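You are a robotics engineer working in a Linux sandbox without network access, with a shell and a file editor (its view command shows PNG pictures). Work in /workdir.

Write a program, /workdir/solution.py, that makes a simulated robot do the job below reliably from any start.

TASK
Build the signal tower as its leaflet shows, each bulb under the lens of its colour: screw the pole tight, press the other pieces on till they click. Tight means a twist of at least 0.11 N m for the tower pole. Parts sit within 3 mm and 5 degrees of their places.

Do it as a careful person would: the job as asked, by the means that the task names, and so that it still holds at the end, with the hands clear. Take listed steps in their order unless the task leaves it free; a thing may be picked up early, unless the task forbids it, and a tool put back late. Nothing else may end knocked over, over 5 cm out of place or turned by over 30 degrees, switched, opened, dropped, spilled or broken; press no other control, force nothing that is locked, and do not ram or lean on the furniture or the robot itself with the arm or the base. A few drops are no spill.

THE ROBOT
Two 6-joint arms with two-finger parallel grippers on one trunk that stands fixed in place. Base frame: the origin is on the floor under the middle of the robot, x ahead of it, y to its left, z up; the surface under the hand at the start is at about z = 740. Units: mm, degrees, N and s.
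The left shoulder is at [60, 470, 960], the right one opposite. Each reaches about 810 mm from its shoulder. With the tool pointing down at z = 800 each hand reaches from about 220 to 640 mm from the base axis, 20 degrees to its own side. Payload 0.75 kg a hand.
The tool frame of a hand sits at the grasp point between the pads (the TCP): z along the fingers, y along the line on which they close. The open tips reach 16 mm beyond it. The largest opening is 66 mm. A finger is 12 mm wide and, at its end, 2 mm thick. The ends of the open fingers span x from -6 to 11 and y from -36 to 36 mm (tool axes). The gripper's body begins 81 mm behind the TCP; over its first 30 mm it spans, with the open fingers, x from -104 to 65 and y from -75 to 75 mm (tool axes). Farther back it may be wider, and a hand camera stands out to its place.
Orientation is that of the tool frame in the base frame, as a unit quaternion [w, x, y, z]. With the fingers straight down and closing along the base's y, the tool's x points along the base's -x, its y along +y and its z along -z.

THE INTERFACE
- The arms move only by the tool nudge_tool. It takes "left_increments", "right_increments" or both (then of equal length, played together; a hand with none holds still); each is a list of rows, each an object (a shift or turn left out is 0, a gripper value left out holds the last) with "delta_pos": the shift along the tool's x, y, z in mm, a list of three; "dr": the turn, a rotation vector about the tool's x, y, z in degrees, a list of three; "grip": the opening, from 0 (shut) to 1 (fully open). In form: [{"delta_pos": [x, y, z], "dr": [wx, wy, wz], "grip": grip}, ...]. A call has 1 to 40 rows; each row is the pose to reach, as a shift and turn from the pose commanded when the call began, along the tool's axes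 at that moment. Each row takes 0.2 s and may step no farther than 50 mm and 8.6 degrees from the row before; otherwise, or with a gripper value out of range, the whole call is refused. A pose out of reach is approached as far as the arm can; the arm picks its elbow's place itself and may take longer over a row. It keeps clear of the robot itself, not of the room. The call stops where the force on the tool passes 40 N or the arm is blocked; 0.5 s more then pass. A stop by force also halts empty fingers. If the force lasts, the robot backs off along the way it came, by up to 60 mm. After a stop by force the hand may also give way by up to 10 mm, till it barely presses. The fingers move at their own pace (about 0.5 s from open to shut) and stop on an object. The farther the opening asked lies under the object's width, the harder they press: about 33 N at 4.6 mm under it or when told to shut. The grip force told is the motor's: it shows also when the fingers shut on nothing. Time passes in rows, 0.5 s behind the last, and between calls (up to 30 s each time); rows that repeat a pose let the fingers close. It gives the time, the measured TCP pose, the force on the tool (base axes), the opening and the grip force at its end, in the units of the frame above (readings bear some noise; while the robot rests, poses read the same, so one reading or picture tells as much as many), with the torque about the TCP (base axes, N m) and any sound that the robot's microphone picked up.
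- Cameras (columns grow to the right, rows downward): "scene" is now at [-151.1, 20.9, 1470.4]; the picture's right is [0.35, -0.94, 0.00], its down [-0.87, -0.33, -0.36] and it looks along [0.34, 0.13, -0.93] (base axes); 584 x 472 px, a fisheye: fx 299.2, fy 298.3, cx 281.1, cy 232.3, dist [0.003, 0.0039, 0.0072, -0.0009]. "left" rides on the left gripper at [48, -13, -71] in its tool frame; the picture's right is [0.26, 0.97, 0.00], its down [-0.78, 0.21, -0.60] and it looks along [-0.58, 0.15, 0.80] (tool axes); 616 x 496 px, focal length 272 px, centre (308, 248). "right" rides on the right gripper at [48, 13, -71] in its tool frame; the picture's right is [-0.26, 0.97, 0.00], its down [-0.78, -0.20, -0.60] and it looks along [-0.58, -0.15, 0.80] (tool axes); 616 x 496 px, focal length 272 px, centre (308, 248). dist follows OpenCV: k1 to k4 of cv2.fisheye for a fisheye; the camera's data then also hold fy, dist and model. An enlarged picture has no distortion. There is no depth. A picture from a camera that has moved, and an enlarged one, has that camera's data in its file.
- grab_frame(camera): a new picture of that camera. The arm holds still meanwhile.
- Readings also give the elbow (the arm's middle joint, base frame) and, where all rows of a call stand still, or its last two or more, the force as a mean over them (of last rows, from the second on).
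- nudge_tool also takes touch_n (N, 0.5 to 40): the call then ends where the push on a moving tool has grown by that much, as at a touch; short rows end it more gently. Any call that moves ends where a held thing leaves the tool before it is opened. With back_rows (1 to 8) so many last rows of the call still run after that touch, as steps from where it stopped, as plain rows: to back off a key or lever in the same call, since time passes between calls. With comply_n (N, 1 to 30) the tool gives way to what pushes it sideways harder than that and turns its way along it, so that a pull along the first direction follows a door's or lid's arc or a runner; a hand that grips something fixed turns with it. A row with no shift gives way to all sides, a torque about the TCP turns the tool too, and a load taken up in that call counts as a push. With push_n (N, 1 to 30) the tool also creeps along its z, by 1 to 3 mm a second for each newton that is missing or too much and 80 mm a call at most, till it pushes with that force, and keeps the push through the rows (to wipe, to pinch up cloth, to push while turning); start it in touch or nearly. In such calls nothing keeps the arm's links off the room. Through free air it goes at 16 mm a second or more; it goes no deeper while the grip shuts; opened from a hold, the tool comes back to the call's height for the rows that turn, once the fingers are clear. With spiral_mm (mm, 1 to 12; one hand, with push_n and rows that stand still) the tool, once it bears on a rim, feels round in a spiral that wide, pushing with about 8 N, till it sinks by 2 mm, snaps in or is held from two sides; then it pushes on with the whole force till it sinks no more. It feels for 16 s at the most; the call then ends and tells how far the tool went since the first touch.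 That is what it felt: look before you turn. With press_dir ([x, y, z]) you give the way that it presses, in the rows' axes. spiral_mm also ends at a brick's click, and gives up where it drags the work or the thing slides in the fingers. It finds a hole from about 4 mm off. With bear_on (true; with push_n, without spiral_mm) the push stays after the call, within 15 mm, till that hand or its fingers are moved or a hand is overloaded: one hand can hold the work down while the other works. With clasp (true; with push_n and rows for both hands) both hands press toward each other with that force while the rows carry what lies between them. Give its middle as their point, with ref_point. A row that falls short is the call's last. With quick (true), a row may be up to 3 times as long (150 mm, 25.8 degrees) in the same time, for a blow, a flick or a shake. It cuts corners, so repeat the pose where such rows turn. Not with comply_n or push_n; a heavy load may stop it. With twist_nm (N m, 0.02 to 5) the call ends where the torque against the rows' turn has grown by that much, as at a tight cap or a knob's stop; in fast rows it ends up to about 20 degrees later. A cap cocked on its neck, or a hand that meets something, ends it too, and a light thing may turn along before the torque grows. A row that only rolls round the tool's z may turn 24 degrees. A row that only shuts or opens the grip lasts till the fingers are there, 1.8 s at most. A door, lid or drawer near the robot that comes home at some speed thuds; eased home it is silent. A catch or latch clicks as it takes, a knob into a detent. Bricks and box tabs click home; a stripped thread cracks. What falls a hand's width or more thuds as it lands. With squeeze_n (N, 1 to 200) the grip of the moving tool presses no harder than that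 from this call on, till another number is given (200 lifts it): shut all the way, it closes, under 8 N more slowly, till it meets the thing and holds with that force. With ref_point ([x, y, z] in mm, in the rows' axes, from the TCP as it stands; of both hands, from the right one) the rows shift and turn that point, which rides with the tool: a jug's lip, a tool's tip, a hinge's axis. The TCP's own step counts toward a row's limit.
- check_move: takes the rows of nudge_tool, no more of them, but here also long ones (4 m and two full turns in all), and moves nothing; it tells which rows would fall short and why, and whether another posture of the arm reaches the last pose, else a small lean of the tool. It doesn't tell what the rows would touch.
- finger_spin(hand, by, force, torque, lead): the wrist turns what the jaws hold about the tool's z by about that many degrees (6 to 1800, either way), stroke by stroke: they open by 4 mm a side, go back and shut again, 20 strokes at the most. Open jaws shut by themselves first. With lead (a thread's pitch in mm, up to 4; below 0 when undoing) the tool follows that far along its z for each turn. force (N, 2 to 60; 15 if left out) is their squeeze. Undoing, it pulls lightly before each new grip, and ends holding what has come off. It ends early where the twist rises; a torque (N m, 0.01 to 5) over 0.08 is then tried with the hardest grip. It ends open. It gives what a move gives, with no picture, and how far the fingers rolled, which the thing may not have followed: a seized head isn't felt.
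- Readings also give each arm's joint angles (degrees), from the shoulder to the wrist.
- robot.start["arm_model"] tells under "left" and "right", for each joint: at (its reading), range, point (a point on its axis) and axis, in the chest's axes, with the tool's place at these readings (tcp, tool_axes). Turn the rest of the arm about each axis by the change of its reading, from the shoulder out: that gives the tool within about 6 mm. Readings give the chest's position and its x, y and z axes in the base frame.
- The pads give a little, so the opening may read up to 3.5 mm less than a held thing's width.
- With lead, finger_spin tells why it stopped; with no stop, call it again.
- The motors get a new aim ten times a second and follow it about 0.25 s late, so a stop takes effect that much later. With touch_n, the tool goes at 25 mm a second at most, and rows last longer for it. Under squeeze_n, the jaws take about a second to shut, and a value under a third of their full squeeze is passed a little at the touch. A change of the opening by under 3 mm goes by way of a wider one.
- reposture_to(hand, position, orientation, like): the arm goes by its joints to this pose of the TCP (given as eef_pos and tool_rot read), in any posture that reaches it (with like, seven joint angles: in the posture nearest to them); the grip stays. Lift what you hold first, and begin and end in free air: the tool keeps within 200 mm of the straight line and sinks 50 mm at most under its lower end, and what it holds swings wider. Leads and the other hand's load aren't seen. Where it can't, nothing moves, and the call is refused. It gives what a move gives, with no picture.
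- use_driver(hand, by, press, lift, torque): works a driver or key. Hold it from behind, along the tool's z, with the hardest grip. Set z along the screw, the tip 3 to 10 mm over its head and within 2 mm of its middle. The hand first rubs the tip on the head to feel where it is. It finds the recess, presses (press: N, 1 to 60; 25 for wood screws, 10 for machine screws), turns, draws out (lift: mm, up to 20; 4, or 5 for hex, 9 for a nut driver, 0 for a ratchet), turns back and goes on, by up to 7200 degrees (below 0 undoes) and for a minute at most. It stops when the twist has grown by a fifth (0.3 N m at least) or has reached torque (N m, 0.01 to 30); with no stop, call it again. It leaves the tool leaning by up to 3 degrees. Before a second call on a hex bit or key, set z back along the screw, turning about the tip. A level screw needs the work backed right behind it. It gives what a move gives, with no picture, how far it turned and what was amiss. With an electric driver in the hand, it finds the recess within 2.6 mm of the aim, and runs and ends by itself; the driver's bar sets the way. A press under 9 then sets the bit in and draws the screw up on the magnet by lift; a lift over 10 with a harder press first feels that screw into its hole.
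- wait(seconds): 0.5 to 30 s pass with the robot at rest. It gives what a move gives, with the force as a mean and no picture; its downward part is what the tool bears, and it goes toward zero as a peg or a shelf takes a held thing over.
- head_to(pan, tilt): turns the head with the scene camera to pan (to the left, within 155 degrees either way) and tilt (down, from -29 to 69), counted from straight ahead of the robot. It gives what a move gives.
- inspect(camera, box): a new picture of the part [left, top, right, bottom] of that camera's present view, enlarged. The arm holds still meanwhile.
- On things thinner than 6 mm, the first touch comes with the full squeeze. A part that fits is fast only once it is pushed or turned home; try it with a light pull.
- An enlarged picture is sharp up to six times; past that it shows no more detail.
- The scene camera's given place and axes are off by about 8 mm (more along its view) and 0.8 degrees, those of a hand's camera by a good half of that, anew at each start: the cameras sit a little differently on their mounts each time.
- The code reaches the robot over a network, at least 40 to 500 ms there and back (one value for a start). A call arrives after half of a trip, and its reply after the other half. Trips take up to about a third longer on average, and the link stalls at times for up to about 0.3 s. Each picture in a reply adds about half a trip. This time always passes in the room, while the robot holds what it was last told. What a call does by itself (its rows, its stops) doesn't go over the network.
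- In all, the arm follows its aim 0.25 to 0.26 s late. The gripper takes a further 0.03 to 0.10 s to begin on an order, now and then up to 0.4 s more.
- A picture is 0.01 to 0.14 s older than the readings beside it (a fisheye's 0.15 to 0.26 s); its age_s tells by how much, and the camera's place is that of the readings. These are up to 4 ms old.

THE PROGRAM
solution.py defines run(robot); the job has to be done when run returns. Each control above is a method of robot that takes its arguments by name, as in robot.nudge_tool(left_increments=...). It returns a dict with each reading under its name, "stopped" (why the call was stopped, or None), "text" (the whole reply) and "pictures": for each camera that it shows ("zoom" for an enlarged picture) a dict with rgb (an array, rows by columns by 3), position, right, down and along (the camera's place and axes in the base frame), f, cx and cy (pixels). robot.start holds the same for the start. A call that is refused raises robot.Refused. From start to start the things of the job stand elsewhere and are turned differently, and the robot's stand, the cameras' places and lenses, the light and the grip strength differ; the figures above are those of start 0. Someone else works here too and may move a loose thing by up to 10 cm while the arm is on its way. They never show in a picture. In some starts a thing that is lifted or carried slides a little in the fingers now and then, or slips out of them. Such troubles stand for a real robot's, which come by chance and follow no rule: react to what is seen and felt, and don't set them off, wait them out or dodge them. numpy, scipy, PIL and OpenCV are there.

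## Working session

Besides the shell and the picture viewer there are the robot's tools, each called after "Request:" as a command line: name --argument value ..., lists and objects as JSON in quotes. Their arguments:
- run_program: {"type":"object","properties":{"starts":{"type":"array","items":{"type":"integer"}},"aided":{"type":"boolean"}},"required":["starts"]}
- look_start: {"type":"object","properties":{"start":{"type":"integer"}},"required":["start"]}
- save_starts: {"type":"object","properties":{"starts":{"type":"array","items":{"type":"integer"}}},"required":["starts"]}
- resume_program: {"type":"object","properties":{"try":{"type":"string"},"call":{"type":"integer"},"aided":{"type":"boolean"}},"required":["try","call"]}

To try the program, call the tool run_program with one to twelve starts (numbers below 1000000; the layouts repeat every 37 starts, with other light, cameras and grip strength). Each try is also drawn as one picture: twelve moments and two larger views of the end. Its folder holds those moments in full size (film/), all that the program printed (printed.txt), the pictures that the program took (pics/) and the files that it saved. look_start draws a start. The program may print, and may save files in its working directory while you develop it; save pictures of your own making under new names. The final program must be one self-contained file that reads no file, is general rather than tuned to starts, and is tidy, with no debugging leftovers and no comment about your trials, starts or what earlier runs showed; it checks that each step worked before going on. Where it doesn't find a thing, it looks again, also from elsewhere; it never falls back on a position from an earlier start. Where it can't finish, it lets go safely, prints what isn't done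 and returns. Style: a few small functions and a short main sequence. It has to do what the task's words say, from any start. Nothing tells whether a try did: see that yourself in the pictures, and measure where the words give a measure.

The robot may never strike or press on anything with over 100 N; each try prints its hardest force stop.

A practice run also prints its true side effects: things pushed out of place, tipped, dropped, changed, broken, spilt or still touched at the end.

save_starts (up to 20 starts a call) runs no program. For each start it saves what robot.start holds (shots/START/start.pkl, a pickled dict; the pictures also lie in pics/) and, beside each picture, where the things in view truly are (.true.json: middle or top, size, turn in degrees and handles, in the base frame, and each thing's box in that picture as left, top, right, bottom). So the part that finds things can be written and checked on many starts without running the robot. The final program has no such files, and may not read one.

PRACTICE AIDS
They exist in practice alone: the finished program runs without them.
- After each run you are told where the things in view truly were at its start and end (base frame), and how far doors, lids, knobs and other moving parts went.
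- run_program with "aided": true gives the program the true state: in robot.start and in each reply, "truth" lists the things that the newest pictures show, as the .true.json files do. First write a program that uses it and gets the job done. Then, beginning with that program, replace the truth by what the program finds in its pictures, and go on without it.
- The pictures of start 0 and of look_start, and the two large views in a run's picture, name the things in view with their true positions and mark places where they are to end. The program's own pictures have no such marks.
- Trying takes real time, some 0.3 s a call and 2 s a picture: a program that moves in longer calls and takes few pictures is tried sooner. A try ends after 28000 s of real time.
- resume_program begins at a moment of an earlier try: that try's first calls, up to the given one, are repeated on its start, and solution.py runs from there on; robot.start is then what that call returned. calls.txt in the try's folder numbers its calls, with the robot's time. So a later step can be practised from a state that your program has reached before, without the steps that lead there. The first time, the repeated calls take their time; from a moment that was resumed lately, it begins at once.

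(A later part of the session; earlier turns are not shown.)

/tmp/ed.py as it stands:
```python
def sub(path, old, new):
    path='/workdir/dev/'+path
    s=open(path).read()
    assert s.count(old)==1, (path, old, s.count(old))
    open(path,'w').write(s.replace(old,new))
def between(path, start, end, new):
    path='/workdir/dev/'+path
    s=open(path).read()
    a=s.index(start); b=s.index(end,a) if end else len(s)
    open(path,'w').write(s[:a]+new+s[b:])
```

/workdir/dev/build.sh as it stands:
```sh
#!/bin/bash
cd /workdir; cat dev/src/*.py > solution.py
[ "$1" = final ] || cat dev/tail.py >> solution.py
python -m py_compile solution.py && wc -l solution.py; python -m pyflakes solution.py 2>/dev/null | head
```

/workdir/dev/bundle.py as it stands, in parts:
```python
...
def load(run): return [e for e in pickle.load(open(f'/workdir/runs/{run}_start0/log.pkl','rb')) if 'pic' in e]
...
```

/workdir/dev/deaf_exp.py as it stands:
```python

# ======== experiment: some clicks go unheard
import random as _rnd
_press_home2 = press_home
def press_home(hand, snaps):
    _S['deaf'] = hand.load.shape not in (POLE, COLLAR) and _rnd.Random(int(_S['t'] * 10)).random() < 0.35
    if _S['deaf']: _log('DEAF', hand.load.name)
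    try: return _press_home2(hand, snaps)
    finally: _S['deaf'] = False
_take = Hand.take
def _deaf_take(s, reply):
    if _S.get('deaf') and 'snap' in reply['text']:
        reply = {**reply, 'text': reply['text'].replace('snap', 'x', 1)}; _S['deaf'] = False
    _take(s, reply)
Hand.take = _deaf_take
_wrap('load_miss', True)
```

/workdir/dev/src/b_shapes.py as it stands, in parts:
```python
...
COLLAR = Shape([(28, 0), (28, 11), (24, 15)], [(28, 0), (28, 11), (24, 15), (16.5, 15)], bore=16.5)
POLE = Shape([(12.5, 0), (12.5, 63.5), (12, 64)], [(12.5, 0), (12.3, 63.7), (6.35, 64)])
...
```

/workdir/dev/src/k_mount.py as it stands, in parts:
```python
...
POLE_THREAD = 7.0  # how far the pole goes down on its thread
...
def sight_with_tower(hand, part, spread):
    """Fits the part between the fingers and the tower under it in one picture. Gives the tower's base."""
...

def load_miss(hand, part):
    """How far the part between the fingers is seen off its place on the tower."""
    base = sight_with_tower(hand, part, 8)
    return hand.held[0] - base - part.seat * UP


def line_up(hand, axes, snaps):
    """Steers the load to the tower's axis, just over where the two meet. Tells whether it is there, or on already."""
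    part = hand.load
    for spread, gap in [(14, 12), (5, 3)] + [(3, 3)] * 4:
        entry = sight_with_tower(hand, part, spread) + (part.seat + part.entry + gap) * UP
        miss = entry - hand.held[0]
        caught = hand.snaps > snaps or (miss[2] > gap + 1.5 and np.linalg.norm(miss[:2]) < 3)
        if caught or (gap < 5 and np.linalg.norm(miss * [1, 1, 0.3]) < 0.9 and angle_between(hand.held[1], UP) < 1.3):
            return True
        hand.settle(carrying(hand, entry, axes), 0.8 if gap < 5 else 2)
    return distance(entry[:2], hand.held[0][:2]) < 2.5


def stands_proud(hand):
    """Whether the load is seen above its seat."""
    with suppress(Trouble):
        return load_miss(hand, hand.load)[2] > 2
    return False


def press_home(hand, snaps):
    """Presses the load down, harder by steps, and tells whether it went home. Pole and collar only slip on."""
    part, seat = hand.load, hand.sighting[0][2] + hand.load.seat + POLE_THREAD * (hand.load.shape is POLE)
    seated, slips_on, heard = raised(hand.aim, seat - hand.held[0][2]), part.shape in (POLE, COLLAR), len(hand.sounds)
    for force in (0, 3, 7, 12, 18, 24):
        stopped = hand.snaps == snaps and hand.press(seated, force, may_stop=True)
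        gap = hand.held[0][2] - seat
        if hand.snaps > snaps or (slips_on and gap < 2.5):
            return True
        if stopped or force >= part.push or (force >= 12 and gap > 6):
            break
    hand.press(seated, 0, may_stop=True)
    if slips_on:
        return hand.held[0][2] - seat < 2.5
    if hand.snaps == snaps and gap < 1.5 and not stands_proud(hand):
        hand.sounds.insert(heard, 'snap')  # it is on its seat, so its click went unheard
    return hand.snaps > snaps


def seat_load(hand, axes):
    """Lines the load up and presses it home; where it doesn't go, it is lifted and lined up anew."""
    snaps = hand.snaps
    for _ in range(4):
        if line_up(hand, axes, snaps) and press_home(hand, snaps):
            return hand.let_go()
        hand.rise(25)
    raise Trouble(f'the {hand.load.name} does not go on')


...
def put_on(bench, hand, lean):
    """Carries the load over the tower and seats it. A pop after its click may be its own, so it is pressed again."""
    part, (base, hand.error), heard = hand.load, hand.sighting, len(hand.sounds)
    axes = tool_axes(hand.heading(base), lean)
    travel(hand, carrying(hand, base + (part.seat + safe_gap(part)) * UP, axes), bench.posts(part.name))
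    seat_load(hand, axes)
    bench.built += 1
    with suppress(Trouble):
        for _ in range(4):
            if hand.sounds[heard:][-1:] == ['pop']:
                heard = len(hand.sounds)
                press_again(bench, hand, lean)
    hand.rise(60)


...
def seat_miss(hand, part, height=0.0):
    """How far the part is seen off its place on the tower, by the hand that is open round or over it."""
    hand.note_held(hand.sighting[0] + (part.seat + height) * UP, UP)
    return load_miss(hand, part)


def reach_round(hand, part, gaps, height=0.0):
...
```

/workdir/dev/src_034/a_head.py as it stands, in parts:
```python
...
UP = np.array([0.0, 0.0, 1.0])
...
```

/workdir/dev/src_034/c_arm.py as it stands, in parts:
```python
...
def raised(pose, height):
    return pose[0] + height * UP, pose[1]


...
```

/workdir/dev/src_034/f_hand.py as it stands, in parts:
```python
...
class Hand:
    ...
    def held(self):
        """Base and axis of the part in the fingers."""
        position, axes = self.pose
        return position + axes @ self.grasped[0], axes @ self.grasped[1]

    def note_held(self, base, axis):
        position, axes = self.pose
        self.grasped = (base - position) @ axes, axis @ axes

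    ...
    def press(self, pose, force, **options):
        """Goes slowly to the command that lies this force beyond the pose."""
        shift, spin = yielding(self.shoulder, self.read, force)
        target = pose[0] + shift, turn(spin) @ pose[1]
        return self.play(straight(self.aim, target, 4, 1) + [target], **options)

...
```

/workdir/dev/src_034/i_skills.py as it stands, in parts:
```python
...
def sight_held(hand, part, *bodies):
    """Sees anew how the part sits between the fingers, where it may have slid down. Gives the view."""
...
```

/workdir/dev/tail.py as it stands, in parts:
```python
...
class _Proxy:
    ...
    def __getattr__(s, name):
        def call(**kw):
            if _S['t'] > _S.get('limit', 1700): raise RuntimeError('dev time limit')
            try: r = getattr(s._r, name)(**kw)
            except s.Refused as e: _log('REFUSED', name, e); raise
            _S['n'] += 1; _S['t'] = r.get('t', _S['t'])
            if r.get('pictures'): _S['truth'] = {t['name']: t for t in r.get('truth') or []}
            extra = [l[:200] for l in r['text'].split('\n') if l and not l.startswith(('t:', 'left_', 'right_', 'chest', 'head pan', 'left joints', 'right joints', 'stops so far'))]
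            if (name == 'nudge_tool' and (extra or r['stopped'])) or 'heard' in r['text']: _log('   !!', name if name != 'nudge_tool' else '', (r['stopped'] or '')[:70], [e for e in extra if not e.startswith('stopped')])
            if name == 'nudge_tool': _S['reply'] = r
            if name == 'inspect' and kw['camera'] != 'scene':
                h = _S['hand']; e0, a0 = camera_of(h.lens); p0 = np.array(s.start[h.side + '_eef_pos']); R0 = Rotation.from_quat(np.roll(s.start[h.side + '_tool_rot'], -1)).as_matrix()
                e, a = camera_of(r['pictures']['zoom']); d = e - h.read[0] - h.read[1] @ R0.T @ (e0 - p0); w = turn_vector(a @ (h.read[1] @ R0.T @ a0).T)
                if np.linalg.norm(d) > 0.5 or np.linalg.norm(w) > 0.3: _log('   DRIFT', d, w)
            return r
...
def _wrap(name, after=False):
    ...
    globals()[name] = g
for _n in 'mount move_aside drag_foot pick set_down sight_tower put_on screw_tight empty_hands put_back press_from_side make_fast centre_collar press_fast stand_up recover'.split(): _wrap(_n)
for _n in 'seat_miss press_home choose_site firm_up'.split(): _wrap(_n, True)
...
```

```bash
cd /workdir; python - <<'EOF'
import sys; sys.path.insert(0,'/tmp')
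from ed import *
sub('src/k_mount.py', '''    bench.built += 1
    with suppress(Trouble):
''', '''    bench.built += 1
    with suppress(Trouble, bench.robot.Refused):
''')
sub('tail.py', "centre_collar press_fast stand_up", "centre_collar press_again press_fast stand_up")
sub('tail.py', "_S.get('limit', 1700)", "_S.get('limit', 2200)")
EOF
cp -r dev/src dev/src_035; dev/build.sh; cat dev/deaf_exp.py >> solution.py; python -m py_compile solution.py
```

```text
1729 solution.py
```

Request:
run_program --starts '[72,74,76,79,80,81,82,83,84,85]' --aided true

```text
start 72: the program ran to its end; ended at 1151 s after 579 calls; force stops 0; side effects: none; picture: runs/035_start72/film.png
truly, at the start (base frame, mm): foot collar middle [548.0, 337.0, 747.0], turned -106.0 degrees; tower pole middle [499.0, 165.0, 772.0], turned -89.0 degrees; terminal housing middle [460.0, -171.0, 765.0], turned 116.0 degrees; green bulb middle [530.0, -185.0, 754.0], turned 149.0 degrees; green lens middle [339.0, 245.0, 767.0], turned 166.0 degrees; amber bulb middle [428.0, 187.0, 754.0], turned 136.0 degrees; amber lens middle [342.0, -43.0, 767.0], turned -83.0 degrees; red bulb middle [391.0, 20.0, 754.0], turned -146.0 degrees; red lens middle [367.0, 96.0, 767.0], turned -64.0 degrees; tower buzzer middle [663.0, -219.0, 756.0], turned 119.0 degrees; top cover middle [496.0, 254.0, 748.0], turned 176.0 degrees; tower foot middle [480.0, 25.0, 758.0], turned -90.0 degrees; signal tower leaflet middle [709.0, 111.0, 873.0], turned -87.0 degrees
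truly, at the end (base frame, mm): foot collar middle [335.0, -22.0, 761.0], turned -154.0 degrees; tower pole middle [333.0, -22.0, 796.0], turned -117.0 degrees; terminal housing middle [333.0, -22.0, 840.0], turned 150.0 degrees; green lens middle [333.0, -22.0, 878.0], turned 141.0 degrees; amber bulb middle [333.0, -22.0, 910.0], turned 115.0 degrees; amber lens middle [333.0, -22.0, 918.0], turned -101.0 degrees; red bulb middle [333.0, -22.0, 950.0], turned -170.0 degrees; red lens middle [333.0, -22.0, 958.0], turned -33.0 degrees; tower buzzer middle [333.0, -22.0, 987.0], turned 154.0 degrees; top cover middle [333.0, -22.0, 1005.0], turned 139.0 degrees; hose coupling middle [580.0, 565.0, 752.0], turned -90.0 degrees
Trouble: the red lens is not where it was.
The signal tower is built.

start 74: the program ran to its end; ended at 1573 s after 705 calls; force stops 0; side effects: none; picture: runs/035_start74/film.png
truly, at the start (base frame, mm): foot collar middle [464.0, -174.0, 747.0], turned -175.0 degrees; tower pole middle [478.0, -255.0, 772.0], turned 47.0 degrees; terminal housing middle [476.0, 74.0, 765.0], turned -47.0 degrees; green bulb middle [308.0, -198.0, 754.0], turned -117.0 degrees; green lens middle [299.0, 83.0, 767.0], turned -170.0 degrees; amber bulb middle [359.0, 260.0, 754.0], turned -138.0 degrees; amber lens middle [279.0, -32.0, 767.0], turned 15.0 degrees; red bulb middle [381.0, 139.0, 754.0], turned -112.0 degrees; red lens middle [289.0, -313.0, 767.0], turned 15.0 degrees; tower buzzer middle [433.0, -333.0, 756.0], turned 148.0 degrees; top cover middle [296.0, 224.0, 748.0], turned -97.0 degrees; tower foot middle [430.0, -75.0, 758.0], turned -90.0 degrees; signal tower leaflet middle [690.0, -135.0, 873.0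], turned -91.0 degrees
truly, at the end (base frame, mm): foot collar middle [396.0, -10.0, 761.0], turned -93.0 degrees; tower pole middle [396.0, -9.0, 796.0], turned 54.0 degrees; terminal housing middle [396.0, -9.0, 840.0], turned -65.0 degrees; green bulb middle [396.0, -9.0, 870.0], turned -73.0 degrees; green lens middle [396.0, -9.0, 878.0], turned -177.0 degrees; amber bulb middle [396.0, -9.0, 910.0], turned 162.0 degrees; amber lens middle [396.0, -9.0, 918.0], turned -7.0 degrees; red bulb middle [396.0, -9.0, 950.0], turned -128.0 degrees; red lens middle [396.0, -9.0, 958.0], turned 42.0 degrees; tower buzzer middle [396.0, -9.0, 987.0], turned 175.0 degrees; top cover middle [396.0, -9.0, 1005.0], turned -141.0 degrees; hose coupling middle [530.0, 465.0, 752.0], turned -90.0 degrees
Trouble: the red lens is not where it was.
Not done: a joint of the tower is not fast. Not mounted: nothing.

start 76: the program ran to its end; ended at 829 s after 457 calls; force stops 0; side effects: none; picture: runs/035_start76/film.png
truly, at the start (base frame, mm): foot collar middle [344.0, 198.0, 747.0], turned 39.0 degrees; tower pole middle [507.0, 282.0, 772.0], turned 157.0 degrees; terminal housing middle [361.0, -94.0, 765.0], turned -73.0 degrees; green bulb middle [270.0, -125.0, 754.0], turned -99.0 degrees; green lens middle [584.0, 342.0, 767.0], turned -154.0 degrees; amber lens middle [537.0, -131.0, 767.0], turned 162.0 degrees; red bulb middle [298.0, 314.0, 754.0], turned -68.0 degrees; red lens middle [548.0, 142.0, 767.0], turned -120.0 degrees; tower buzzer middle [513.0, -33.0, 756.0], turned 98.0 degrees; top cover middle [327.0, 2.0, 748.0], turned 110.0 degrees; tower foot middle [430.0, 75.0, 758.0], turned -90.0 degrees; signal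 tower leaflet middle [729.0, 66.0, 873.0], turned -92.0 degrees; clamp plate middle [680.0, 505.0, 744.0], turned 0.0 degrees; hose coupling middle [530.0, 615.0, 752.0], turned -90.0 degrees
truly, at the end (base frame, mm): foot collar middle [408.0, 36.0, 761.0], turned 24.0 degrees; tower pole middle [408.0, 37.0, 796.0], turned 121.0 degrees; terminal housing middle [408.0, 37.0, 840.0], turned -69.0 degrees; green lens middle [408.0, 37.0, 878.0], turned 167.0 degrees; amber lens middle [408.0, 37.0, 918.0], turned -177.0 degrees; red lens middle [408.0, 37.0, 958.0], turned -137.0 degrees; tower buzzer middle [408.0, 37.0, 987.0], turned 111.0 degrees; top cover middle [408.0, 37.0, 1005.0], turned 136.0 degrees; hose coupling middle [530.0, 615.0, 752.0], turned -90.0 degrees
The signal tower is built.

start 79: the program ran to its end; ended at 1224 s after 571 calls; force stops 0; side effects: none; picture: runs/035_start79/film.png
truly, at the start (base frame, mm): foot collar middle [355.0, 354.0, 747.0], turned -114.0 degrees; tower pole middle [385.0, -47.0, 772.0], turned 31.0 degrees; terminal housing middle [495.0, 270.0, 765.0], turned 134.0 degrees; green bulb middle [353.0, -156.0, 754.0], turned -176.0 degrees; green lens middle [298.0, 148.0, 767.0], turned 58.0 degrees; amber bulb middle [422.0, 183.0, 754.0], turned 139.0 degrees; amber lens middle [451.0, -208.0, 767.0], turned -142.0 degrees; red bulb middle [399.0, 104.0, 754.0], turned 98.0 degrees; red lens middle [330.0, 46.0, 767.0], turned -133.0 degrees; tower buzzer middle [455.0, -124.0, 756.0], turned 158.0 degrees; top cover middle [520.0, 160.0, 748.0], turned -76.0 degrees; tower foot middle [480.0, 25.0, 758.0], turned -90.0 degrees; hose coupling middle [580.0, 565.0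, 752.0], turned -90.0 degrees; clamp plate middle [730.0, 455.0, 744.0], turned 0.0 degrees; signal tower leaflet middle [762.0, 24.0, 873.0], turned -96.0 degrees
truly, at the end (base frame, mm): foot collar middle [321.0, 34.0, 761.0], turned -163.0 degrees; tower pole middle [322.0, 33.0, 796.0], turned 33.0 degrees; terminal housing middle [322.0, 33.0, 840.0], turned 102.0 degrees; green lens middle [322.0, 33.0, 878.0], turned 7.0 degrees; amber bulb middle [322.0, 33.0, 910.0], turned 104.0 degrees; amber lens middle [322.0, 33.0, 918.0], turned -113.0 degrees; red lens middle [322.0, 33.0, 958.0], turned -74.0 degrees; tower buzzer middle [322.0, 33.0, 987.0], turned 178.0 degrees; top cover middle [322.0, 33.0, 1005.0], turned -101.0 degrees; hose coupling middle [580.0, 565.0, 752.0], turned -90.0 degrees
The signal tower is built.

start 80: the program ran to its end; ended at 1225 s after 684 calls; force stops 0; side effects: none; picture: runs/035_start80/film.png
truly, at the start (base frame, mm): foot collar middle [521.0, 233.0, 747.0], turned 180.0 degrees; tower pole middle [305.0, -328.0, 772.0], turned 142.0 degrees; terminal housing middle [278.0, 57.0, 765.0], turned 50.0 degrees; green bulb middle [300.0, -50.0, 754.0], turned 66.0 degrees; green lens middle [343.0, 180.0, 767.0], turned -49.0 degrees; amber bulb middle [511.0, 146.0, 754.0], turned -70.0 degrees; amber lens middle [403.0, -257.0, 767.0], turned -103.0 degrees; red bulb middle [345.0, 106.0, 754.0], turned -161.0 degrees; red lens middle [493.0, -195.0, 767.0], turned -13.0 degrees; tower buzzer middle [538.0, 41.0, 756.0], turned 150.0 degrees; top cover middle [442.0, 38.0, 748.0], turned 2.0 degrees; tower foot middle [430.0, -75.0, 758.0], turned -90.0 degrees; signal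 tower leaflet middle [718.0, -79.0, 873.0], turned -98.0 degrees
truly, at the end (base frame, mm): foot collar middle [372.0, -26.0, 761.0], turned 142.0 degrees; tower pole middle [374.0, -25.0, 796.0], turned 160.0 degrees; terminal housing middle [374.0, -25.0, 840.0], turned 82.0 degrees; green lens middle [374.0, -25.0, 878.0], turned -64.0 degrees; amber bulb middle [374.0, -25.0, 910.0], turned -98.0 degrees; amber lens middle [374.0, -25.0, 918.0], turned -87.0 degrees; red bulb middle [374.0, -25.0, 950.0], turned -170.0 degrees; red lens middle [374.0, -25.0, 958.0], turned 3.0 degrees; tower buzzer middle [374.0, -25.0, 987.0], turned 130.0 degrees; top cover middle [374.0, -25.0, 1005.0], turned 64.0 degrees; hose coupling middle [530.0, 465.0, 752.0], turned -90.0 degrees
Not done: a joint of the tower is not fast. Not mounted: nothing.

start 81: the program ran to its end; ended at 1105 s after 475 calls; force stops 0; side effects: none; picture: runs/035_start81/film.png
truly, at the start (base frame, mm): foot collar middle [413.0, 232.0, 747.0], turned 159.0 degrees; tower pole middle [432.0, -126.0, 772.0], turned 144.0 degrees; terminal housing middle [327.0, 325.0, 765.0], turned 162.0 degrees; green bulb middle [329.0, -180.0, 754.0], turned -43.0 degrees; green lens middle [530.0, 131.0, 767.0], turned 128.0 degrees; amber bulb middle [330.0, 408.0, 754.0], turned 109.0 degrees; amber lens middle [506.0, 283.0, 767.0], turned 150.0 degrees; red lens middle [281.0, -96.0, 767.0], turned 43.0 degrees; tower buzzer middle [397.0, -25.0, 756.0], turned -137.0 degrees; top cover middle [290.0, 154.0, 748.0], turned -64.0 degrees; tower foot middle [430.0, 75.0, 758.0], turned -90.0 degrees; hose coupling middle [530.0, 615.0, 752.0], turned -90.0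 degrees; clamp plate middle [680.0, 505.0, 744.0], turned 0.0 degrees; signal tower leaflet middle [702.0, 157.0, 873.0], turned -97.0 degrees
truly, at the end (base frame, mm): foot collar middle [289.0, 37.0, 761.0], turned 109.0 degrees; tower pole middle [289.0, 36.0, 796.0], turned 159.0 degrees; terminal housing middle [289.0, 36.0, 840.0], turned 124.0 degrees; green lens middle [289.0, 36.0, 878.0], turned 99.0 degrees; amber bulb middle [289.0, 36.0, 910.0], turned 12.0 degrees; amber lens middle [289.0, 36.0, 918.0], turned 106.0 degrees; red lens middle [289.0, 36.0, 958.0], turned 50.0 degrees; tower buzzer middle [289.0, 36.0, 987.0], turned -125.0 degrees; top cover middle [289.0, 36.0, 1005.0], turned -72.0 degrees; hose coupling middle [530.0, 615.0, 752.0], turned -90.0 degrees
The signal tower is built.

start 82: the program ran to its end; ended at 953 s after 487 calls; force stops 0; side effects: none; picture: runs/035_start82/film.png
truly, at the start (base frame, mm): foot collar middle [376.0, -42.0, 747.0], turned -27.0 degrees; tower pole middle [610.0, -221.0, 772.0], turned -47.0 degrees; terminal housing middle [526.0, 147.0, 765.0], turned -152.0 degrees; green bulb middle [317.0, -329.0, 754.0], turned 35.0 degrees; green lens middle [444.0, 59.0, 767.0], turned -8.0 degrees; amber bulb middle [278.0, -113.0, 754.0], turned 77.0 degrees; amber lens middle [333.0, -229.0, 767.0], turned 13.0 degrees; red bulb middle [532.0, 3.0, 754.0], turned -59.0 degrees; red lens middle [571.0, -294.0, 767.0], turned -98.0 degrees; tower buzzer middle [445.0, -283.0, 756.0], turned -161.0 degrees; top cover middle [441.0, 255.0, 748.0], turned 46.0 degrees; tower foot middle [480.0, -125.0, 758.0], turned -90.0 degrees; clamp plate middle [730.0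, 305.0, 744.0], turned 0.0 degrees
truly, at the end (base frame, mm): foot collar middle [324.0, 4.0, 761.0], turned -50.0 degrees; tower pole middle [324.0, 4.0, 796.0], turned -15.0 degrees; terminal housing middle [324.0, 4.0, 840.0], turned 178.0 degrees; green lens middle [324.0, 4.0, 878.0], turned -8.0 degrees; amber lens middle [324.0, 4.0, 918.0], turned 32.0 degrees; red lens middle [324.0, 4.0, 958.0], turned -57.0 degrees; tower buzzer middle [324.0, 4.0, 987.0], turned -127.0 degrees; top cover middle [324.0, 4.0, 1005.0], turned 13.0 degrees; hose coupling middle [580.0, 415.0, 752.0], turned -90.0 degrees
The signal tower is built.

start 83: the program ran to its end; ended at 1079 s after 580 calls; force stops 0; side effects: none; picture: runs/035_start83/film.png
truly, at the start (base frame, mm): foot collar middle [515.0, 281.0, 747.0], turned -160.0 degrees; tower pole middle [433.0, 15.0, 772.0], turned -120.0 degrees; terminal housing middle [408.0, 141.0, 765.0], turned -171.0 degrees; green bulb middle [482.0, -183.0, 754.0], turned -10.0 degrees; green lens middle [341.0, 210.0, 767.0], turned -92.0 degrees; amber bulb middle [438.0, -46.0, 754.0], turned -166.0 degrees; amber lens middle [552.0, -232.0, 767.0], turned 83.0 degrees; red bulb middle [358.0, 70.0, 754.0], turned -177.0 degrees; red lens middle [391.0, -270.0, 767.0], turned 175.0 degrees; tower buzzer middle [514.0, 106.0, 756.0], turned 70.0 degrees; top cover middle [600.0, 104.0, 748.0], turned -148.0 degrees; tower foot middle [530.0, -75.0, 758.0], turned -90.0 degrees
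truly, at the end (base frame, mm): foot collar middle [360.0, -45.0, 761.0], turned 138.0 degrees; tower pole middle [359.0, -45.0, 796.0], turned -150.0 degrees; terminal housing middle [359.0, -45.0, 840.0], turned 173.0 degrees; green lens middle [359.0, -45.0, 878.0], turned -110.0 degrees; amber bulb middle [359.0, -45.0, 910.0], turned 126.0 degrees; amber lens middle [359.0, -45.0, 918.0], turned 112.0 degrees; red bulb middle [359.0, -45.0, 950.0], turned 174.0 degrees; red lens middle [359.0, -45.0, 958.0], turned -163.0 degrees; tower buzzer middle [359.0, -45.0, 987.0], turned 47.0 degrees; top cover middle [359.0, -45.0, 1005.0], turned -174.0 degrees
The signal tower is built.

start 84: the program ran to its end; ended at 1913 s after 740 calls; force stops 0; side effects: none; picture: runs/035_start84/film.png
truly, at the start (base frame, mm): foot collar middle [462.0, 236.0, 747.0], turned -128.0 degrees; tower pole middle [395.0, -172.0, 772.0], turned 29.0 degrees; terminal housing middle [364.0, 152.0, 765.0], turned 37.0 degrees; green lens middle [595.0, 251.0, 767.0], turned 109.0 degrees; amber lens middle [568.0, -154.0, 767.0], turned 172.0 degrees; red lens middle [383.0, -32.0, 767.0], turned -152.0 degrees; tower buzzer middle [301.0, -39.0, 756.0], turned -107.0 degrees; top cover middle [495.0, 99.0, 748.0], turned 134.0 degrees; hose coupling middle [580.0, 515.0, 752.0], turned -90.0 degrees; clamp plate middle [730.0, 405.0, 744.0], turned 0.0 degrees; gripper body middle [690.0, 595.0, 775.0], turned -90.0 degrees; tower foot middle [480.0, -25.0, 758.0], turned -90.0 degrees
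truly, at the end (base frame, mm): foot collar middle [379.0, 16.0, 761.0], turned -175.0 degrees; tower pole middle [381.0, 13.0, 796.0], turned 9.0 degrees; terminal housing middle [624.0, 79.0, 765.0], turned -165.0 degrees; green lens middle [634.0, 42.0, 765.0], turned -166.0 degrees; amber lens middle [644.0, 3.0, 765.0], turned 15.0 degrees; red bulb middle [511.0, -120.0, 754.0], turned 177.0 degrees; red lens middle [311.0, -120.0, 767.0], turned -136.0 degrees; tower buzzer middle [301.0, -39.0, 756.0], turned -107.0 degrees; top cover middle [495.0, 99.0, 748.0], turned 134.0 degrees
Trouble: the left arm was stopped: stopped in row 4 (left hand): the held thing left the tool; the commanded pose is now the measured one.
Trouble: the red bulb is not where it was.
Trouble: the foot is nowhere to be seen.
Trouble: the foot is nowhere to be seen.
Trouble: the foot is nowhere to be seen.
Trouble: the foot is nowhere to be seen.
Trouble: the foot is nowhere to be seen.
Trouble: the foot is nowhere to be seen.
Trouble: the foot is nowhere to be seen.
Not done: g failed. Not mounted: red bulb, red lens, buzzer, cover.

start 85: the program ran to its end; ended at 1236 s after 570 calls; force stops 0; side effects: none; picture: runs/035_start85/film.png
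truly, at the start (base frame, mm): foot collar middle [322.0, 64.0, 747.0], turned 58.0 degrees; tower pole middle [324.0, -312.0, 772.0], turned -102.0 degrees; terminal housing middle [473.0, 106.0, 765.0], turned 157.0 degrees; green bulb middle [382.0, -237.0, 754.0], turned -70.0 degrees; green lens middle [610.0, 156.0, 767.0], turned -133.0 degrees; amber bulb middle [385.0, -105.0, 754.0], turned 36.0 degrees; amber lens middle [574.0, -236.0, 767.0], turned -29.0 degrees; red bulb middle [358.0, -48.0, 754.0], turned -4.0 degrees; red lens middle [315.0, -223.0, 767.0], turned -167.0 degrees; tower buzzer middle [571.0, 25.0, 756.0], turned -173.0 degrees; top cover middle [598.0, -125.0, 748.0], turned 161.0 degrees; tower foot middle [480.0, -125.0, 758.0], turned -90.0 degrees
truly, at the end (base frame, mm): foot collar middle [409.0, 34.0, 761.0], turned 51.0 degrees; tower pole middle [409.0, 33.0, 796.0], turned -109.0 degrees; terminal housing middle [409.0, 33.0, 840.0], turned -135.0 degrees; green bulb middle [409.0, 33.0, 870.0], turned -160.0 degrees; green lens middle [409.0, 33.0, 878.0], turned -153.0 degrees; amber bulb middle [409.0, 33.0, 910.0], turned 27.0 degrees; amber lens middle [409.0, 33.0, 918.0], turned 2.0 degrees; red bulb middle [409.0, 33.0, 950.0], turned 43.0 degrees; red lens middle [409.0, 33.0, 958.0], turned 173.0 degrees; tower buzzer middle [409.0, 33.0, 987.0], turned -168.0 degrees; top cover middle [409.0, 33.0, 1005.0], turned -178.0 degrees
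The signal tower is built.
```

```bash
cd /workdir; python dev/summ.py 035 | cut -c1-480; awk '/MOUNT  amber lens/{f=1} f{print} /RECOVER/{if(f) exit}' runs/035_start84/log.txt | grep -v "DRIFT\|level_by" | cut -c1-220 | tail -62
```

```text
035_start72 t1151 net 9 twist 0.119 0.131 0.207 collar 2.7 1.5 2.6 1.5 reset 1.0 | amber lens<snap, pop> refast red bulb<snap> ! Trouble: the red lens is not where it was. side housing <snap>
035_start74 t1573 net 9 twist 0.221 collar 2.4 2.4 2.4 2.6 reset 2.1 2.0 2.1 reset 1.1 | amber bulb<snap, pop, pop> amber bulb<pop> refast amber bulb<snap> ! Trouble: the red lens is not where it was. side housing <snap> side housing side green lens <pop> side amber lens side red lens side buzzer side cover side housing <snap> ! Not done: a joint of the tower is not fast. Not mounted: nothing.
035_start76 t829 net 9 twist 0.263 collar 1.0 1.0 | green bulb<pop> refast green lens<snap> side housing <snap>
035_start79 t1224 net 9 twist 0.289 collar 2.9 2.7 2.7 2.7 reset 1.7 1.7 1.8 reset 1.0 | green bulb<pop> refast green lens<snap> side housing <snap>
035_start80 t1225 net 9 twist 0.120 0.206 collar 1.4 1.7 1.7 1.8 reset 1.4 | green bulb<pop> green lens<pop> refast amber bulb<snap> side housing <snap> side housing side green lens side amber lens <pop> side red lens side buzzer side cover side housing <snap> ! Not done: a joint of the tower is not fast. Not mounted: nothing.
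035_start81 t1105 net 9 twist 0.165 collar 2.1 2.1 2.1 2.2 reset 1.0 | amber lens<pop> refast red bulb<snap> side housing <snap>
035_start82 t952 net 9 twist 0.148 collar 0.9 0.9 | green bulb<pop> refast green lens<snap> side housing <snap>
035_start83 t1079 net 9 twist 0.219 collar 2.6 1.3 1.2 1.2 reset 0.8 | green bulb<pop> refast green lens<snap> side housing <snap>
035_start84 t1913 net 4 twist 0.106 0.089 0.131 0.154 collar 3.2 3.1 3.2 3.2 reset 1.5 1.6 1.6 reset 2.5 3.2 2.5 reset 0.5 | ! Trouble: the left arm was stopped: stopped in row 4 (left hand): the  green lens<snap, pop> refast amber bulb<snap> amber lens retry amber lens retry amber lens<thud> ! Trouble: the red bulb is not where it was. ! Trouble: the foot is nowhere to be seen. ! Trouble: the foot is nowhere to be seen. ! Trouble: the foot is nowhere to be seen. ! Trouble: t
035_start85 t1236 net 9 twist 0.223 collar 2.3 2.4 2.4 2.4 reset 0.7 | green bulb<snap, pop> refast green bulb<snap> amber bulb<pop> refast amber lens<snap> side housing <snap>
#485 t839 c126    fit lens sc 0.63 moved [ 0.5  0.4 -0.9] tilt 0.2 base [382.1  12.6 917.4] amber lens(385 11 916 t4)
#485 t839 c127    fit tower sc 0.60 moved [-0.3  0.2 -0.1] tilt 0.1 base [379.   16.  740.1] foot(381 13 740 t0)
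#487 t845 c127    settle r n2 miss [-0.8 -0.3  0.7] lag [-4.2  3.6  5.9]
#488 t845 c128    fit lens sc 0.67 moved [0.5 0.7 0.1] tilt 0.2 base [380.7  17.2 907.5] amber lens(383 14 909 t0)
#488 t845 c129    fit tower sc 0.63 moved [ 0.6  0.1 -0.5] tilt 0.2 base [380.2  16.5 739.6] foot(381 13 740 t0)
#490 t852 c129    settle r n2 miss [-0.1  0.5 -1.7] lag [-3.7  4.7  5.5]
#491 t852 c130    fit lens sc 0.67 moved [ 0.5  0.7 -0. ] tilt 0.1 base [380.2  16.6 900.3] amber lens(382 13 901 t0)
#491 t852 c130    fit tower sc 0.64 moved [-0.1  0.  -0.7] tilt 0.1 base [379.8  16.5 738.9] foot(381 13 740 t0)
#493 t857 c130    settle r n2 miss [-0.1 -0.3  1.1] lag [-3.8  4.3  6.9]
#494 t857 c131    fit lens sc 0.65 moved [ 0.4  0.5 -0.1] tilt 0.1 base [380.   17.  896.7] amber lens(382 14 898 t0)
#494 t857 c132    fit tower sc 0.64 moved [ 0.1 -0.3  0.3] tilt 0.1 base [379.3  15.7 739.3] foot(381 13 740 t0)
#497 t865 c132    settle r n3 miss [-1.5 -0.  -3.3] lag [-4.3  3.8  4.8]
#498 t865 c133    fit lens sc 0.66 moved [ 0.6  0.7 -0.3] tilt 0.2 base [381.8  16.9 901.3] amber lens(384 14 902 t1)
#498 t865 c133    fit tower sc 0.63 moved [0.1 0.1 0.3] tilt 0.1 base [379.7  15.8 739.5] foot(381 13 740 t0)
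#500 t871 c133    settle r n2 miss [ 0.1 -0.  -0.1] lag [-4.   3.8  5.7]
#501 t871 c134    fit lens sc 0.65 moved [0.6 0.6 0.3] tilt 0.1 base [380.4  16.7 898.9] amber lens(382 14 900 t0)
#501 t871 c135    fit tower sc 0.65 moved [ 0.  -0.   0.3] tilt 0.1 base [379.6  16.1 739.8] foot(381 13 740 t0)
#501 t871 c135 DEAF amber lens
#502 t874 c135    press r 0N read [380.3  16.9 921.9] held [380.   16.3 890.6] F [3.5 4.7 7. ] T [-0.29, 0.23, -0.01]
#503 t875 c135    !!   ['heard: snap']
#503 t875 c135    press r 3N read [379.3  16.3 920. ] held [378.9  15.7 888.7] F [3.  3.9 9.7] T [-0.35, 0.09, -0.02]
#504 t876 c135    press r 7N read [378.9  15.7 918.8] held [378.4  15.  887.5] F [ 5.4  9.4 14.9] T [-0.1, 0.08, -0.05]
#505 t878 c135    press r 12N read [378.5  14.7 918.5] held [378.   14.  887.2] F [ 6.8 10.  18.4] T [-0.03, -0.03, 0.03]
#506 t880 c135    press r 0N read [378.   14.5 919.1] held [377.4  13.6 887.8] F [ -7.5 -11.6   0.5] T [-0.17, 0.01, -0.03]
#507 t880 c135    fit lens sc 0.66 moved [0.4 0.3 1.1] tilt 1.8 base [378.3  14.6 888.9] amber lens(380 11 890 t1)
#507 t880 c136    fit tower sc 0.63 moved [-0.4 -0.8 -3.2] tilt 0.7 base [379.6  17.1 736.6] foot(381 13 740 t0)
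#507 t880 c136 LOAD_MISS right amber lens -> [-1.1 -0.6  2.4] amber lens(380 11 890 t1) foot(381 13 740 t0)
#507 t880 c136 PRESS_HOME right 2 -> False amber lens(380 11 890 t1) foot(381 13 740 t0)
#508 t883 c136    glide r miss [ 0.5  2.9 10.8] turn [ 1.3 -0.2 -0.1]
#509 t883 c137    fit lens sc 0.64 moved [0.8 0.2 0.1] tilt 2.1 base [378.9  11.7 903.3] amber lens(380 8 903 t2)
#509 t883 c137    fit tower sc 0.50 moved [ 0.6 -2.4 14.2] tilt 0.9 base [381.9  13.7 750.7] foot(381 13 740 t0)
#510 t885 c137    press r 0N read [379.1  11.8 934.4] held [378.7  10.9 904.2] F [ 2.5  5.3 -1.9] T [-0.19, 0.15, -0.02]
#511 t886 c137    press r 3N read [379.6  10.1 933.7] held [379.3   8.9 903.5] F [-3.6 -3.8 -4.7] T [0.25, -0.22, 0.0]
#512 t888 c137    press r 7N read [379.3   9.6 933.5] held [378.9   8.4 903.3] F [5.5 8.6 2.4] T [-0.04, 0.03, 0.01]
#513 t889 c137    press r 12N read [379.1   8.9 933. ] held [378.7   7.6 902.8] F [5.  8.6 9.7] T [0.14, 0.05, -0.02]
#514 t891 c137    press r 0N read [380.4  10.3 937.3] held [380.2   9.1 907.1] F [-3.8 -5.8 -3.2] T [-0.12, 0.03, 0.01]
#514 t891 c137 PRESS_HOME right 2 -> False amber lens(380 8 903 t2) foot(381 13 740 t0)
#515 t892 c138    glide r miss [-2.1  2.2  2.1] turn [1.  0.3 0. ]
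#516 t892 c138    fit lens sc 0.65 moved [0.5 0.5 0.2] tilt 1.2 base [383.2   7.4 930.2] amber lens(385 4 930 t3)
#516 t892 c139    fit tower sc 0.44 moved [ 5.4 -4.1 26.3] tilt 0.5 base [386.1   8.  777.1] foot(381 13 740 t0)
#517 t895 c139    press r 0N read [382.7   8.4 960.7] held [382.6   7.1 930.5] F [2.8 2.7 0.6] T [-0.34, 0.14, -0.03]
#518 t896 c139    press r 3N read [381.4   6.5 954. ] held [381.1   4.9 923.8] F [5.  6.3 3.3] T [-0.31, 0.12, -0.05]
#519 t897 c139    press r 7N read [381.    5.6 953.5] held [380.6   3.9 923.4] F [-1.2 -1.2  1. ] T [0.16, -0.02, -0.01]
#520 t899 c139    press r 12N read [379.1   2.6 943.7] held [378.3   0.2 913.6] F [-4.4 -6.3 -2. ] T [0.28, -0.21, -0.03]
#521 t901 c139    press r 0N read [380.9   5.8 947.3] held [380.4   3.9 917.2] F [-0.8 -1.6 -4.3] T [-0.22, 0.15, -0.03]
#522 t901 c140    fit lens sc 0.66 moved [0.5 0.5 0. ] tilt 0.1 base [380.8   4.4 917.2] amber lens(383 2 917 t2)
#522 t901 c140    fit tower sc 0.56 moved [ -3.4  -3.4 -10.5] tilt 1.1 base [382.7   2.1 766.6] foot(381 13 740 t0)
#522 t901 c140 LOAD_MISS right amber lens -> [-0.2 -0.1  0.6] amber lens(383 2 917 t2) foot(381 13 740 t0)
#522 t901 c140 PRESS_HOME right 2 -> True amber lens(383 2 917 t2) foot(381 13 740 t0)
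#524 t904 c141    grip r 1 w 66.2 gf 0.1 read [382.9   5.1 948.4]
#525 t906 c141    !!   ['heard: thud']
#525 t906 c141    glide r miss [-1.8  2.8 13.4] turn [ 1.8 -0.2  0.2]
#525 t906 c141 MOUNT  red bulb
#525 t906 c141 PICK  right red bulb R
#527 t909 c142    fit bulb sc 0.58 moved [-29.8 -18.2  -0.1] tilt 0.8 base [558.6 -89.9 739.9] red bulb(551 -96 740 t0)
#530 t917 c142    settle r n3 miss [-0.4  0.2 -0.3] lag [-3.3  6.7  4.5]
#531 t917 c142    fit bulb sc 0.05 moved [-8.6 -3.  -5.2] tilt 0.0 base [548.8 -93.3 734.8] 
#531 t917 c142 PRINT Trouble: the red bulb is not where it was.
#531 t917 c142 EMPTY_HANDS 
#533 t920 c142    glide l miss [ 3.1 -2.1  0.5] turn [ 1.6  0.7 -0.1]
#535 t922 c142    glide r miss [ 1.1  6.5 12.6] turn [ 1.5 -1.2  0. ]
#535 t922 c142 RECOVER  False
```

```bash
cd /workdir; python - <<'EOF'
import sys; sys.path.insert(0,'/tmp')
from ed import *
between('src/k_mount.py', 'def load_miss(hand, part):', 'def line_up(', '')
sub('src/k_mount.py', '''    hand.note_held(hand.sighting[0] + (part.seat + height) * UP, UP)
    return load_miss(hand, part)
''', '''    hand.note_held(hand.sighting[0] + (part.seat + height) * UP, UP)
    base = sight_with_tower(hand, part, 8)
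    return hand.held[0] - base - part.seat * UP
''')
between('src/k_mount.py', 'def stands_proud(hand):', 'def seat_load(', '''def press_home(hand, snaps):
    """Presses the load down, harder by steps, and tells whether it went home. Pole and collar only slip on."""
    part, seat = hand.load, hand.sighting[0][2] + hand.load.seat + POLE_THREAD * (hand.load.shape is POLE)
    seated, slips_on, heard = raised(hand.aim, seat - hand.held[0][2]), part.shape in (POLE, COLLAR), len(hand.sounds)
    for force in (0, 3, 7, 12, 18, 24):
        stopped = hand.snaps == snaps and hand.press(seated, force, may_stop=True)
        gap = hand.held[0][2] - seat
        if hand.snaps > snaps or (slips_on and gap < 2.5):
            return True
        if stopped or force >= part.push or (force >= 12 and gap > 6):
            break
    hand.press(seated, 0, may_stop=True)
    if hand.snaps == snaps and gap < 2.5:
        with suppress(Trouble):
            sight_held(hand, part)
        if hand.held[0][2] - seat < 4:
            hand.sounds.insert(heard, 'snap')  # it is on its seat and hasn't slid in the fingers: its click went unheard
    return hand.held[0][2] - seat < 2.5 if slips_on else hand.snaps > snaps


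''')
sub('deaf_exp.py', "_wrap('load_miss', True)\n", "")
EOF
awk '/MOUNT/{m=$0} /left the tool/{print m; print; f=1} f&&/RECOVER|found|REST|STAND|TURNING|MOUNT/{print; n++; if(n>8) exit}' runs/035_start84/log.txt | cut -c1-250; grep -h -A14 "PRESS_AGAIN" runs/035_start85/log.txt | grep -v "DRIFT\|level_by" | cut -c1-170 | head -30; grep -h -A8 "PRESS_AGAIN" runs/035*/log.txt | grep " fit " | awk '{print $7}' | sort | uniq -c | tr '\n' ' '
```

```text
#86 t146 c31 MOUNT  pole
#204 t363 c42    !!  stopped in row 4 (left hand): the held thing left the tool; the comman []
#86 t146 c31 MOUNT  pole
#204 t363 c42 PRINT Trouble: the left arm was stopped: stopped in row 4 (left hand): the held thing left the tool; the commanded pose is now the measured one.
#209 t369 c42 RECOVER  False
#215 t377 c47 found foot(381 21) cover(496 103) amber bulb(396 -230) amber lens(573 -149) red bulb(591 -70) buzzer(301 -35) red lens(312 -116) green lens(596 257) housing(363 155) green bulb(491 -142) missing [] suspects []
#313 t540 c75 MOUNT  housing
#347 t593 c84 MOUNT  green bulb
#377 t645 c93 MOUNT  green lens
#434 t750 c109 MOUNT  amber bulb
#469 t815 c121 MOUNT  amber lens
#525 t906 c141 MOUNT  red bulb
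#535 t922 c142 RECOVER  False
#310 t672 c87 PRESS_AGAIN  right 16
#311 t672 c88    fit tower sc 0.61 moved [ 0.1  0.1 -0.8] tilt 0.4 base [413.8  23.5 737.8] foot(409 33 740 t0)
#312 t676 c88    settle r n1 miss [-0.6  0.1 -1.4] lag [-1.1 -0.6 -5.6]
#313 t676 c89    fit tower sc 0.61 moved [ 0.2 -0.4 -0.3] tilt 0.2 base [413.3  22.3 737.5] foot(409 33 740 t0)
#315 t683 c89    settle r n2 miss [-0.5  0.  -0.9] lag [-1.3 -0.1 -6.6]
#315 t683 c89 PRESS_FAST right 12
#316 t688 c89    grip r 0 w 17.3 gf 10.1 read [412.4  22.7 874.2]
#317 t690 c89    press r 3N read [412.9  22.2 873.8] held [410.8  19.1 852.5] F [ 9.5 12.6  8.4] T [-0.3, 0.04, 0.03]
#318 t691 c89    press r 6N read [412.3  20.9 872.9] held [410.1  17.7 851.6] F [-2.1 -3.4  4.5] T [0.26, -0.27, -0.02]
#319 t693 c89    !!   ['heard: snap']
#319 t693 c89    press r 9N read [412.4  20.4 871.8] held [410.2  17.2 850.5] F [12.1 15.1 13.9] T [-0.26, 0.16, 0.05]
--
#383 t829 c110 PRESS_AGAIN  right 20
#384 t829 c111    fit tower sc 0.66 moved [ 0.3  0.5 -0.2] tilt 0.1 base [413.2  23.3 737.1] foot(409 33 740 t0)
#387 t838 c111    settle r n3 miss [0.1 0.4 0.7] lag [-1.1  1.1 -6.1]
#388 t838 c113    fit tower sc 0.65 moved [ 0.1 -0.2 -0.1] tilt 0.1 base [413.8  23.4 737. ] foot(409 33 740 t0)
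#389 t843 c113    settle r n1 miss [-0.6 -0.1  0.8] lag [-1.6  0.5 -5.6]
#389 t843 c113 PRESS_FAST right 12
#390 t848 c113    grip r 0 w 17.4 gf 8.8 read [412.8  24.1 913.7]
#391 t849 c113    press r 3N read [412.3  23.4 913.8] held [409.8  19.9 889.6] F [-6.2 -7.5  2. ] T [0.35, -0.21, 0.01]
#392 t851 c113    press r 6N read [411.7  22.3 913.6] held [409.1  18.7 889.4] F [-10.9 -13.3   2.7] T [0.23, -0.32, -0.03]
#393 t852 c113    press r 9N read [411.7  21.1 911.5] held [409.1  17.4 887.3] F [1.9 1.6 9.7] T [-0.1, -0.07, 0.02]
#394 t854 c113    press r 12N read [411.5  20.8 911.3] held [408.8  17.  887.1] F [ 6.4  9.  15. ] T [-0.33, -0.01, 0.01]
      1 0.57       2 0.58       5 0.59       2 0.60       2 0.61       2 0.62       2 0.63       3 0.65       1 0.66       2 0.67 
```

```bash
cd /workdir; cp -r dev/src dev/src_036; dev/build.sh; cat dev/deaf_exp.py >> solution.py; python -m py_compile solution.py
```

```text
1718 solution.py
```

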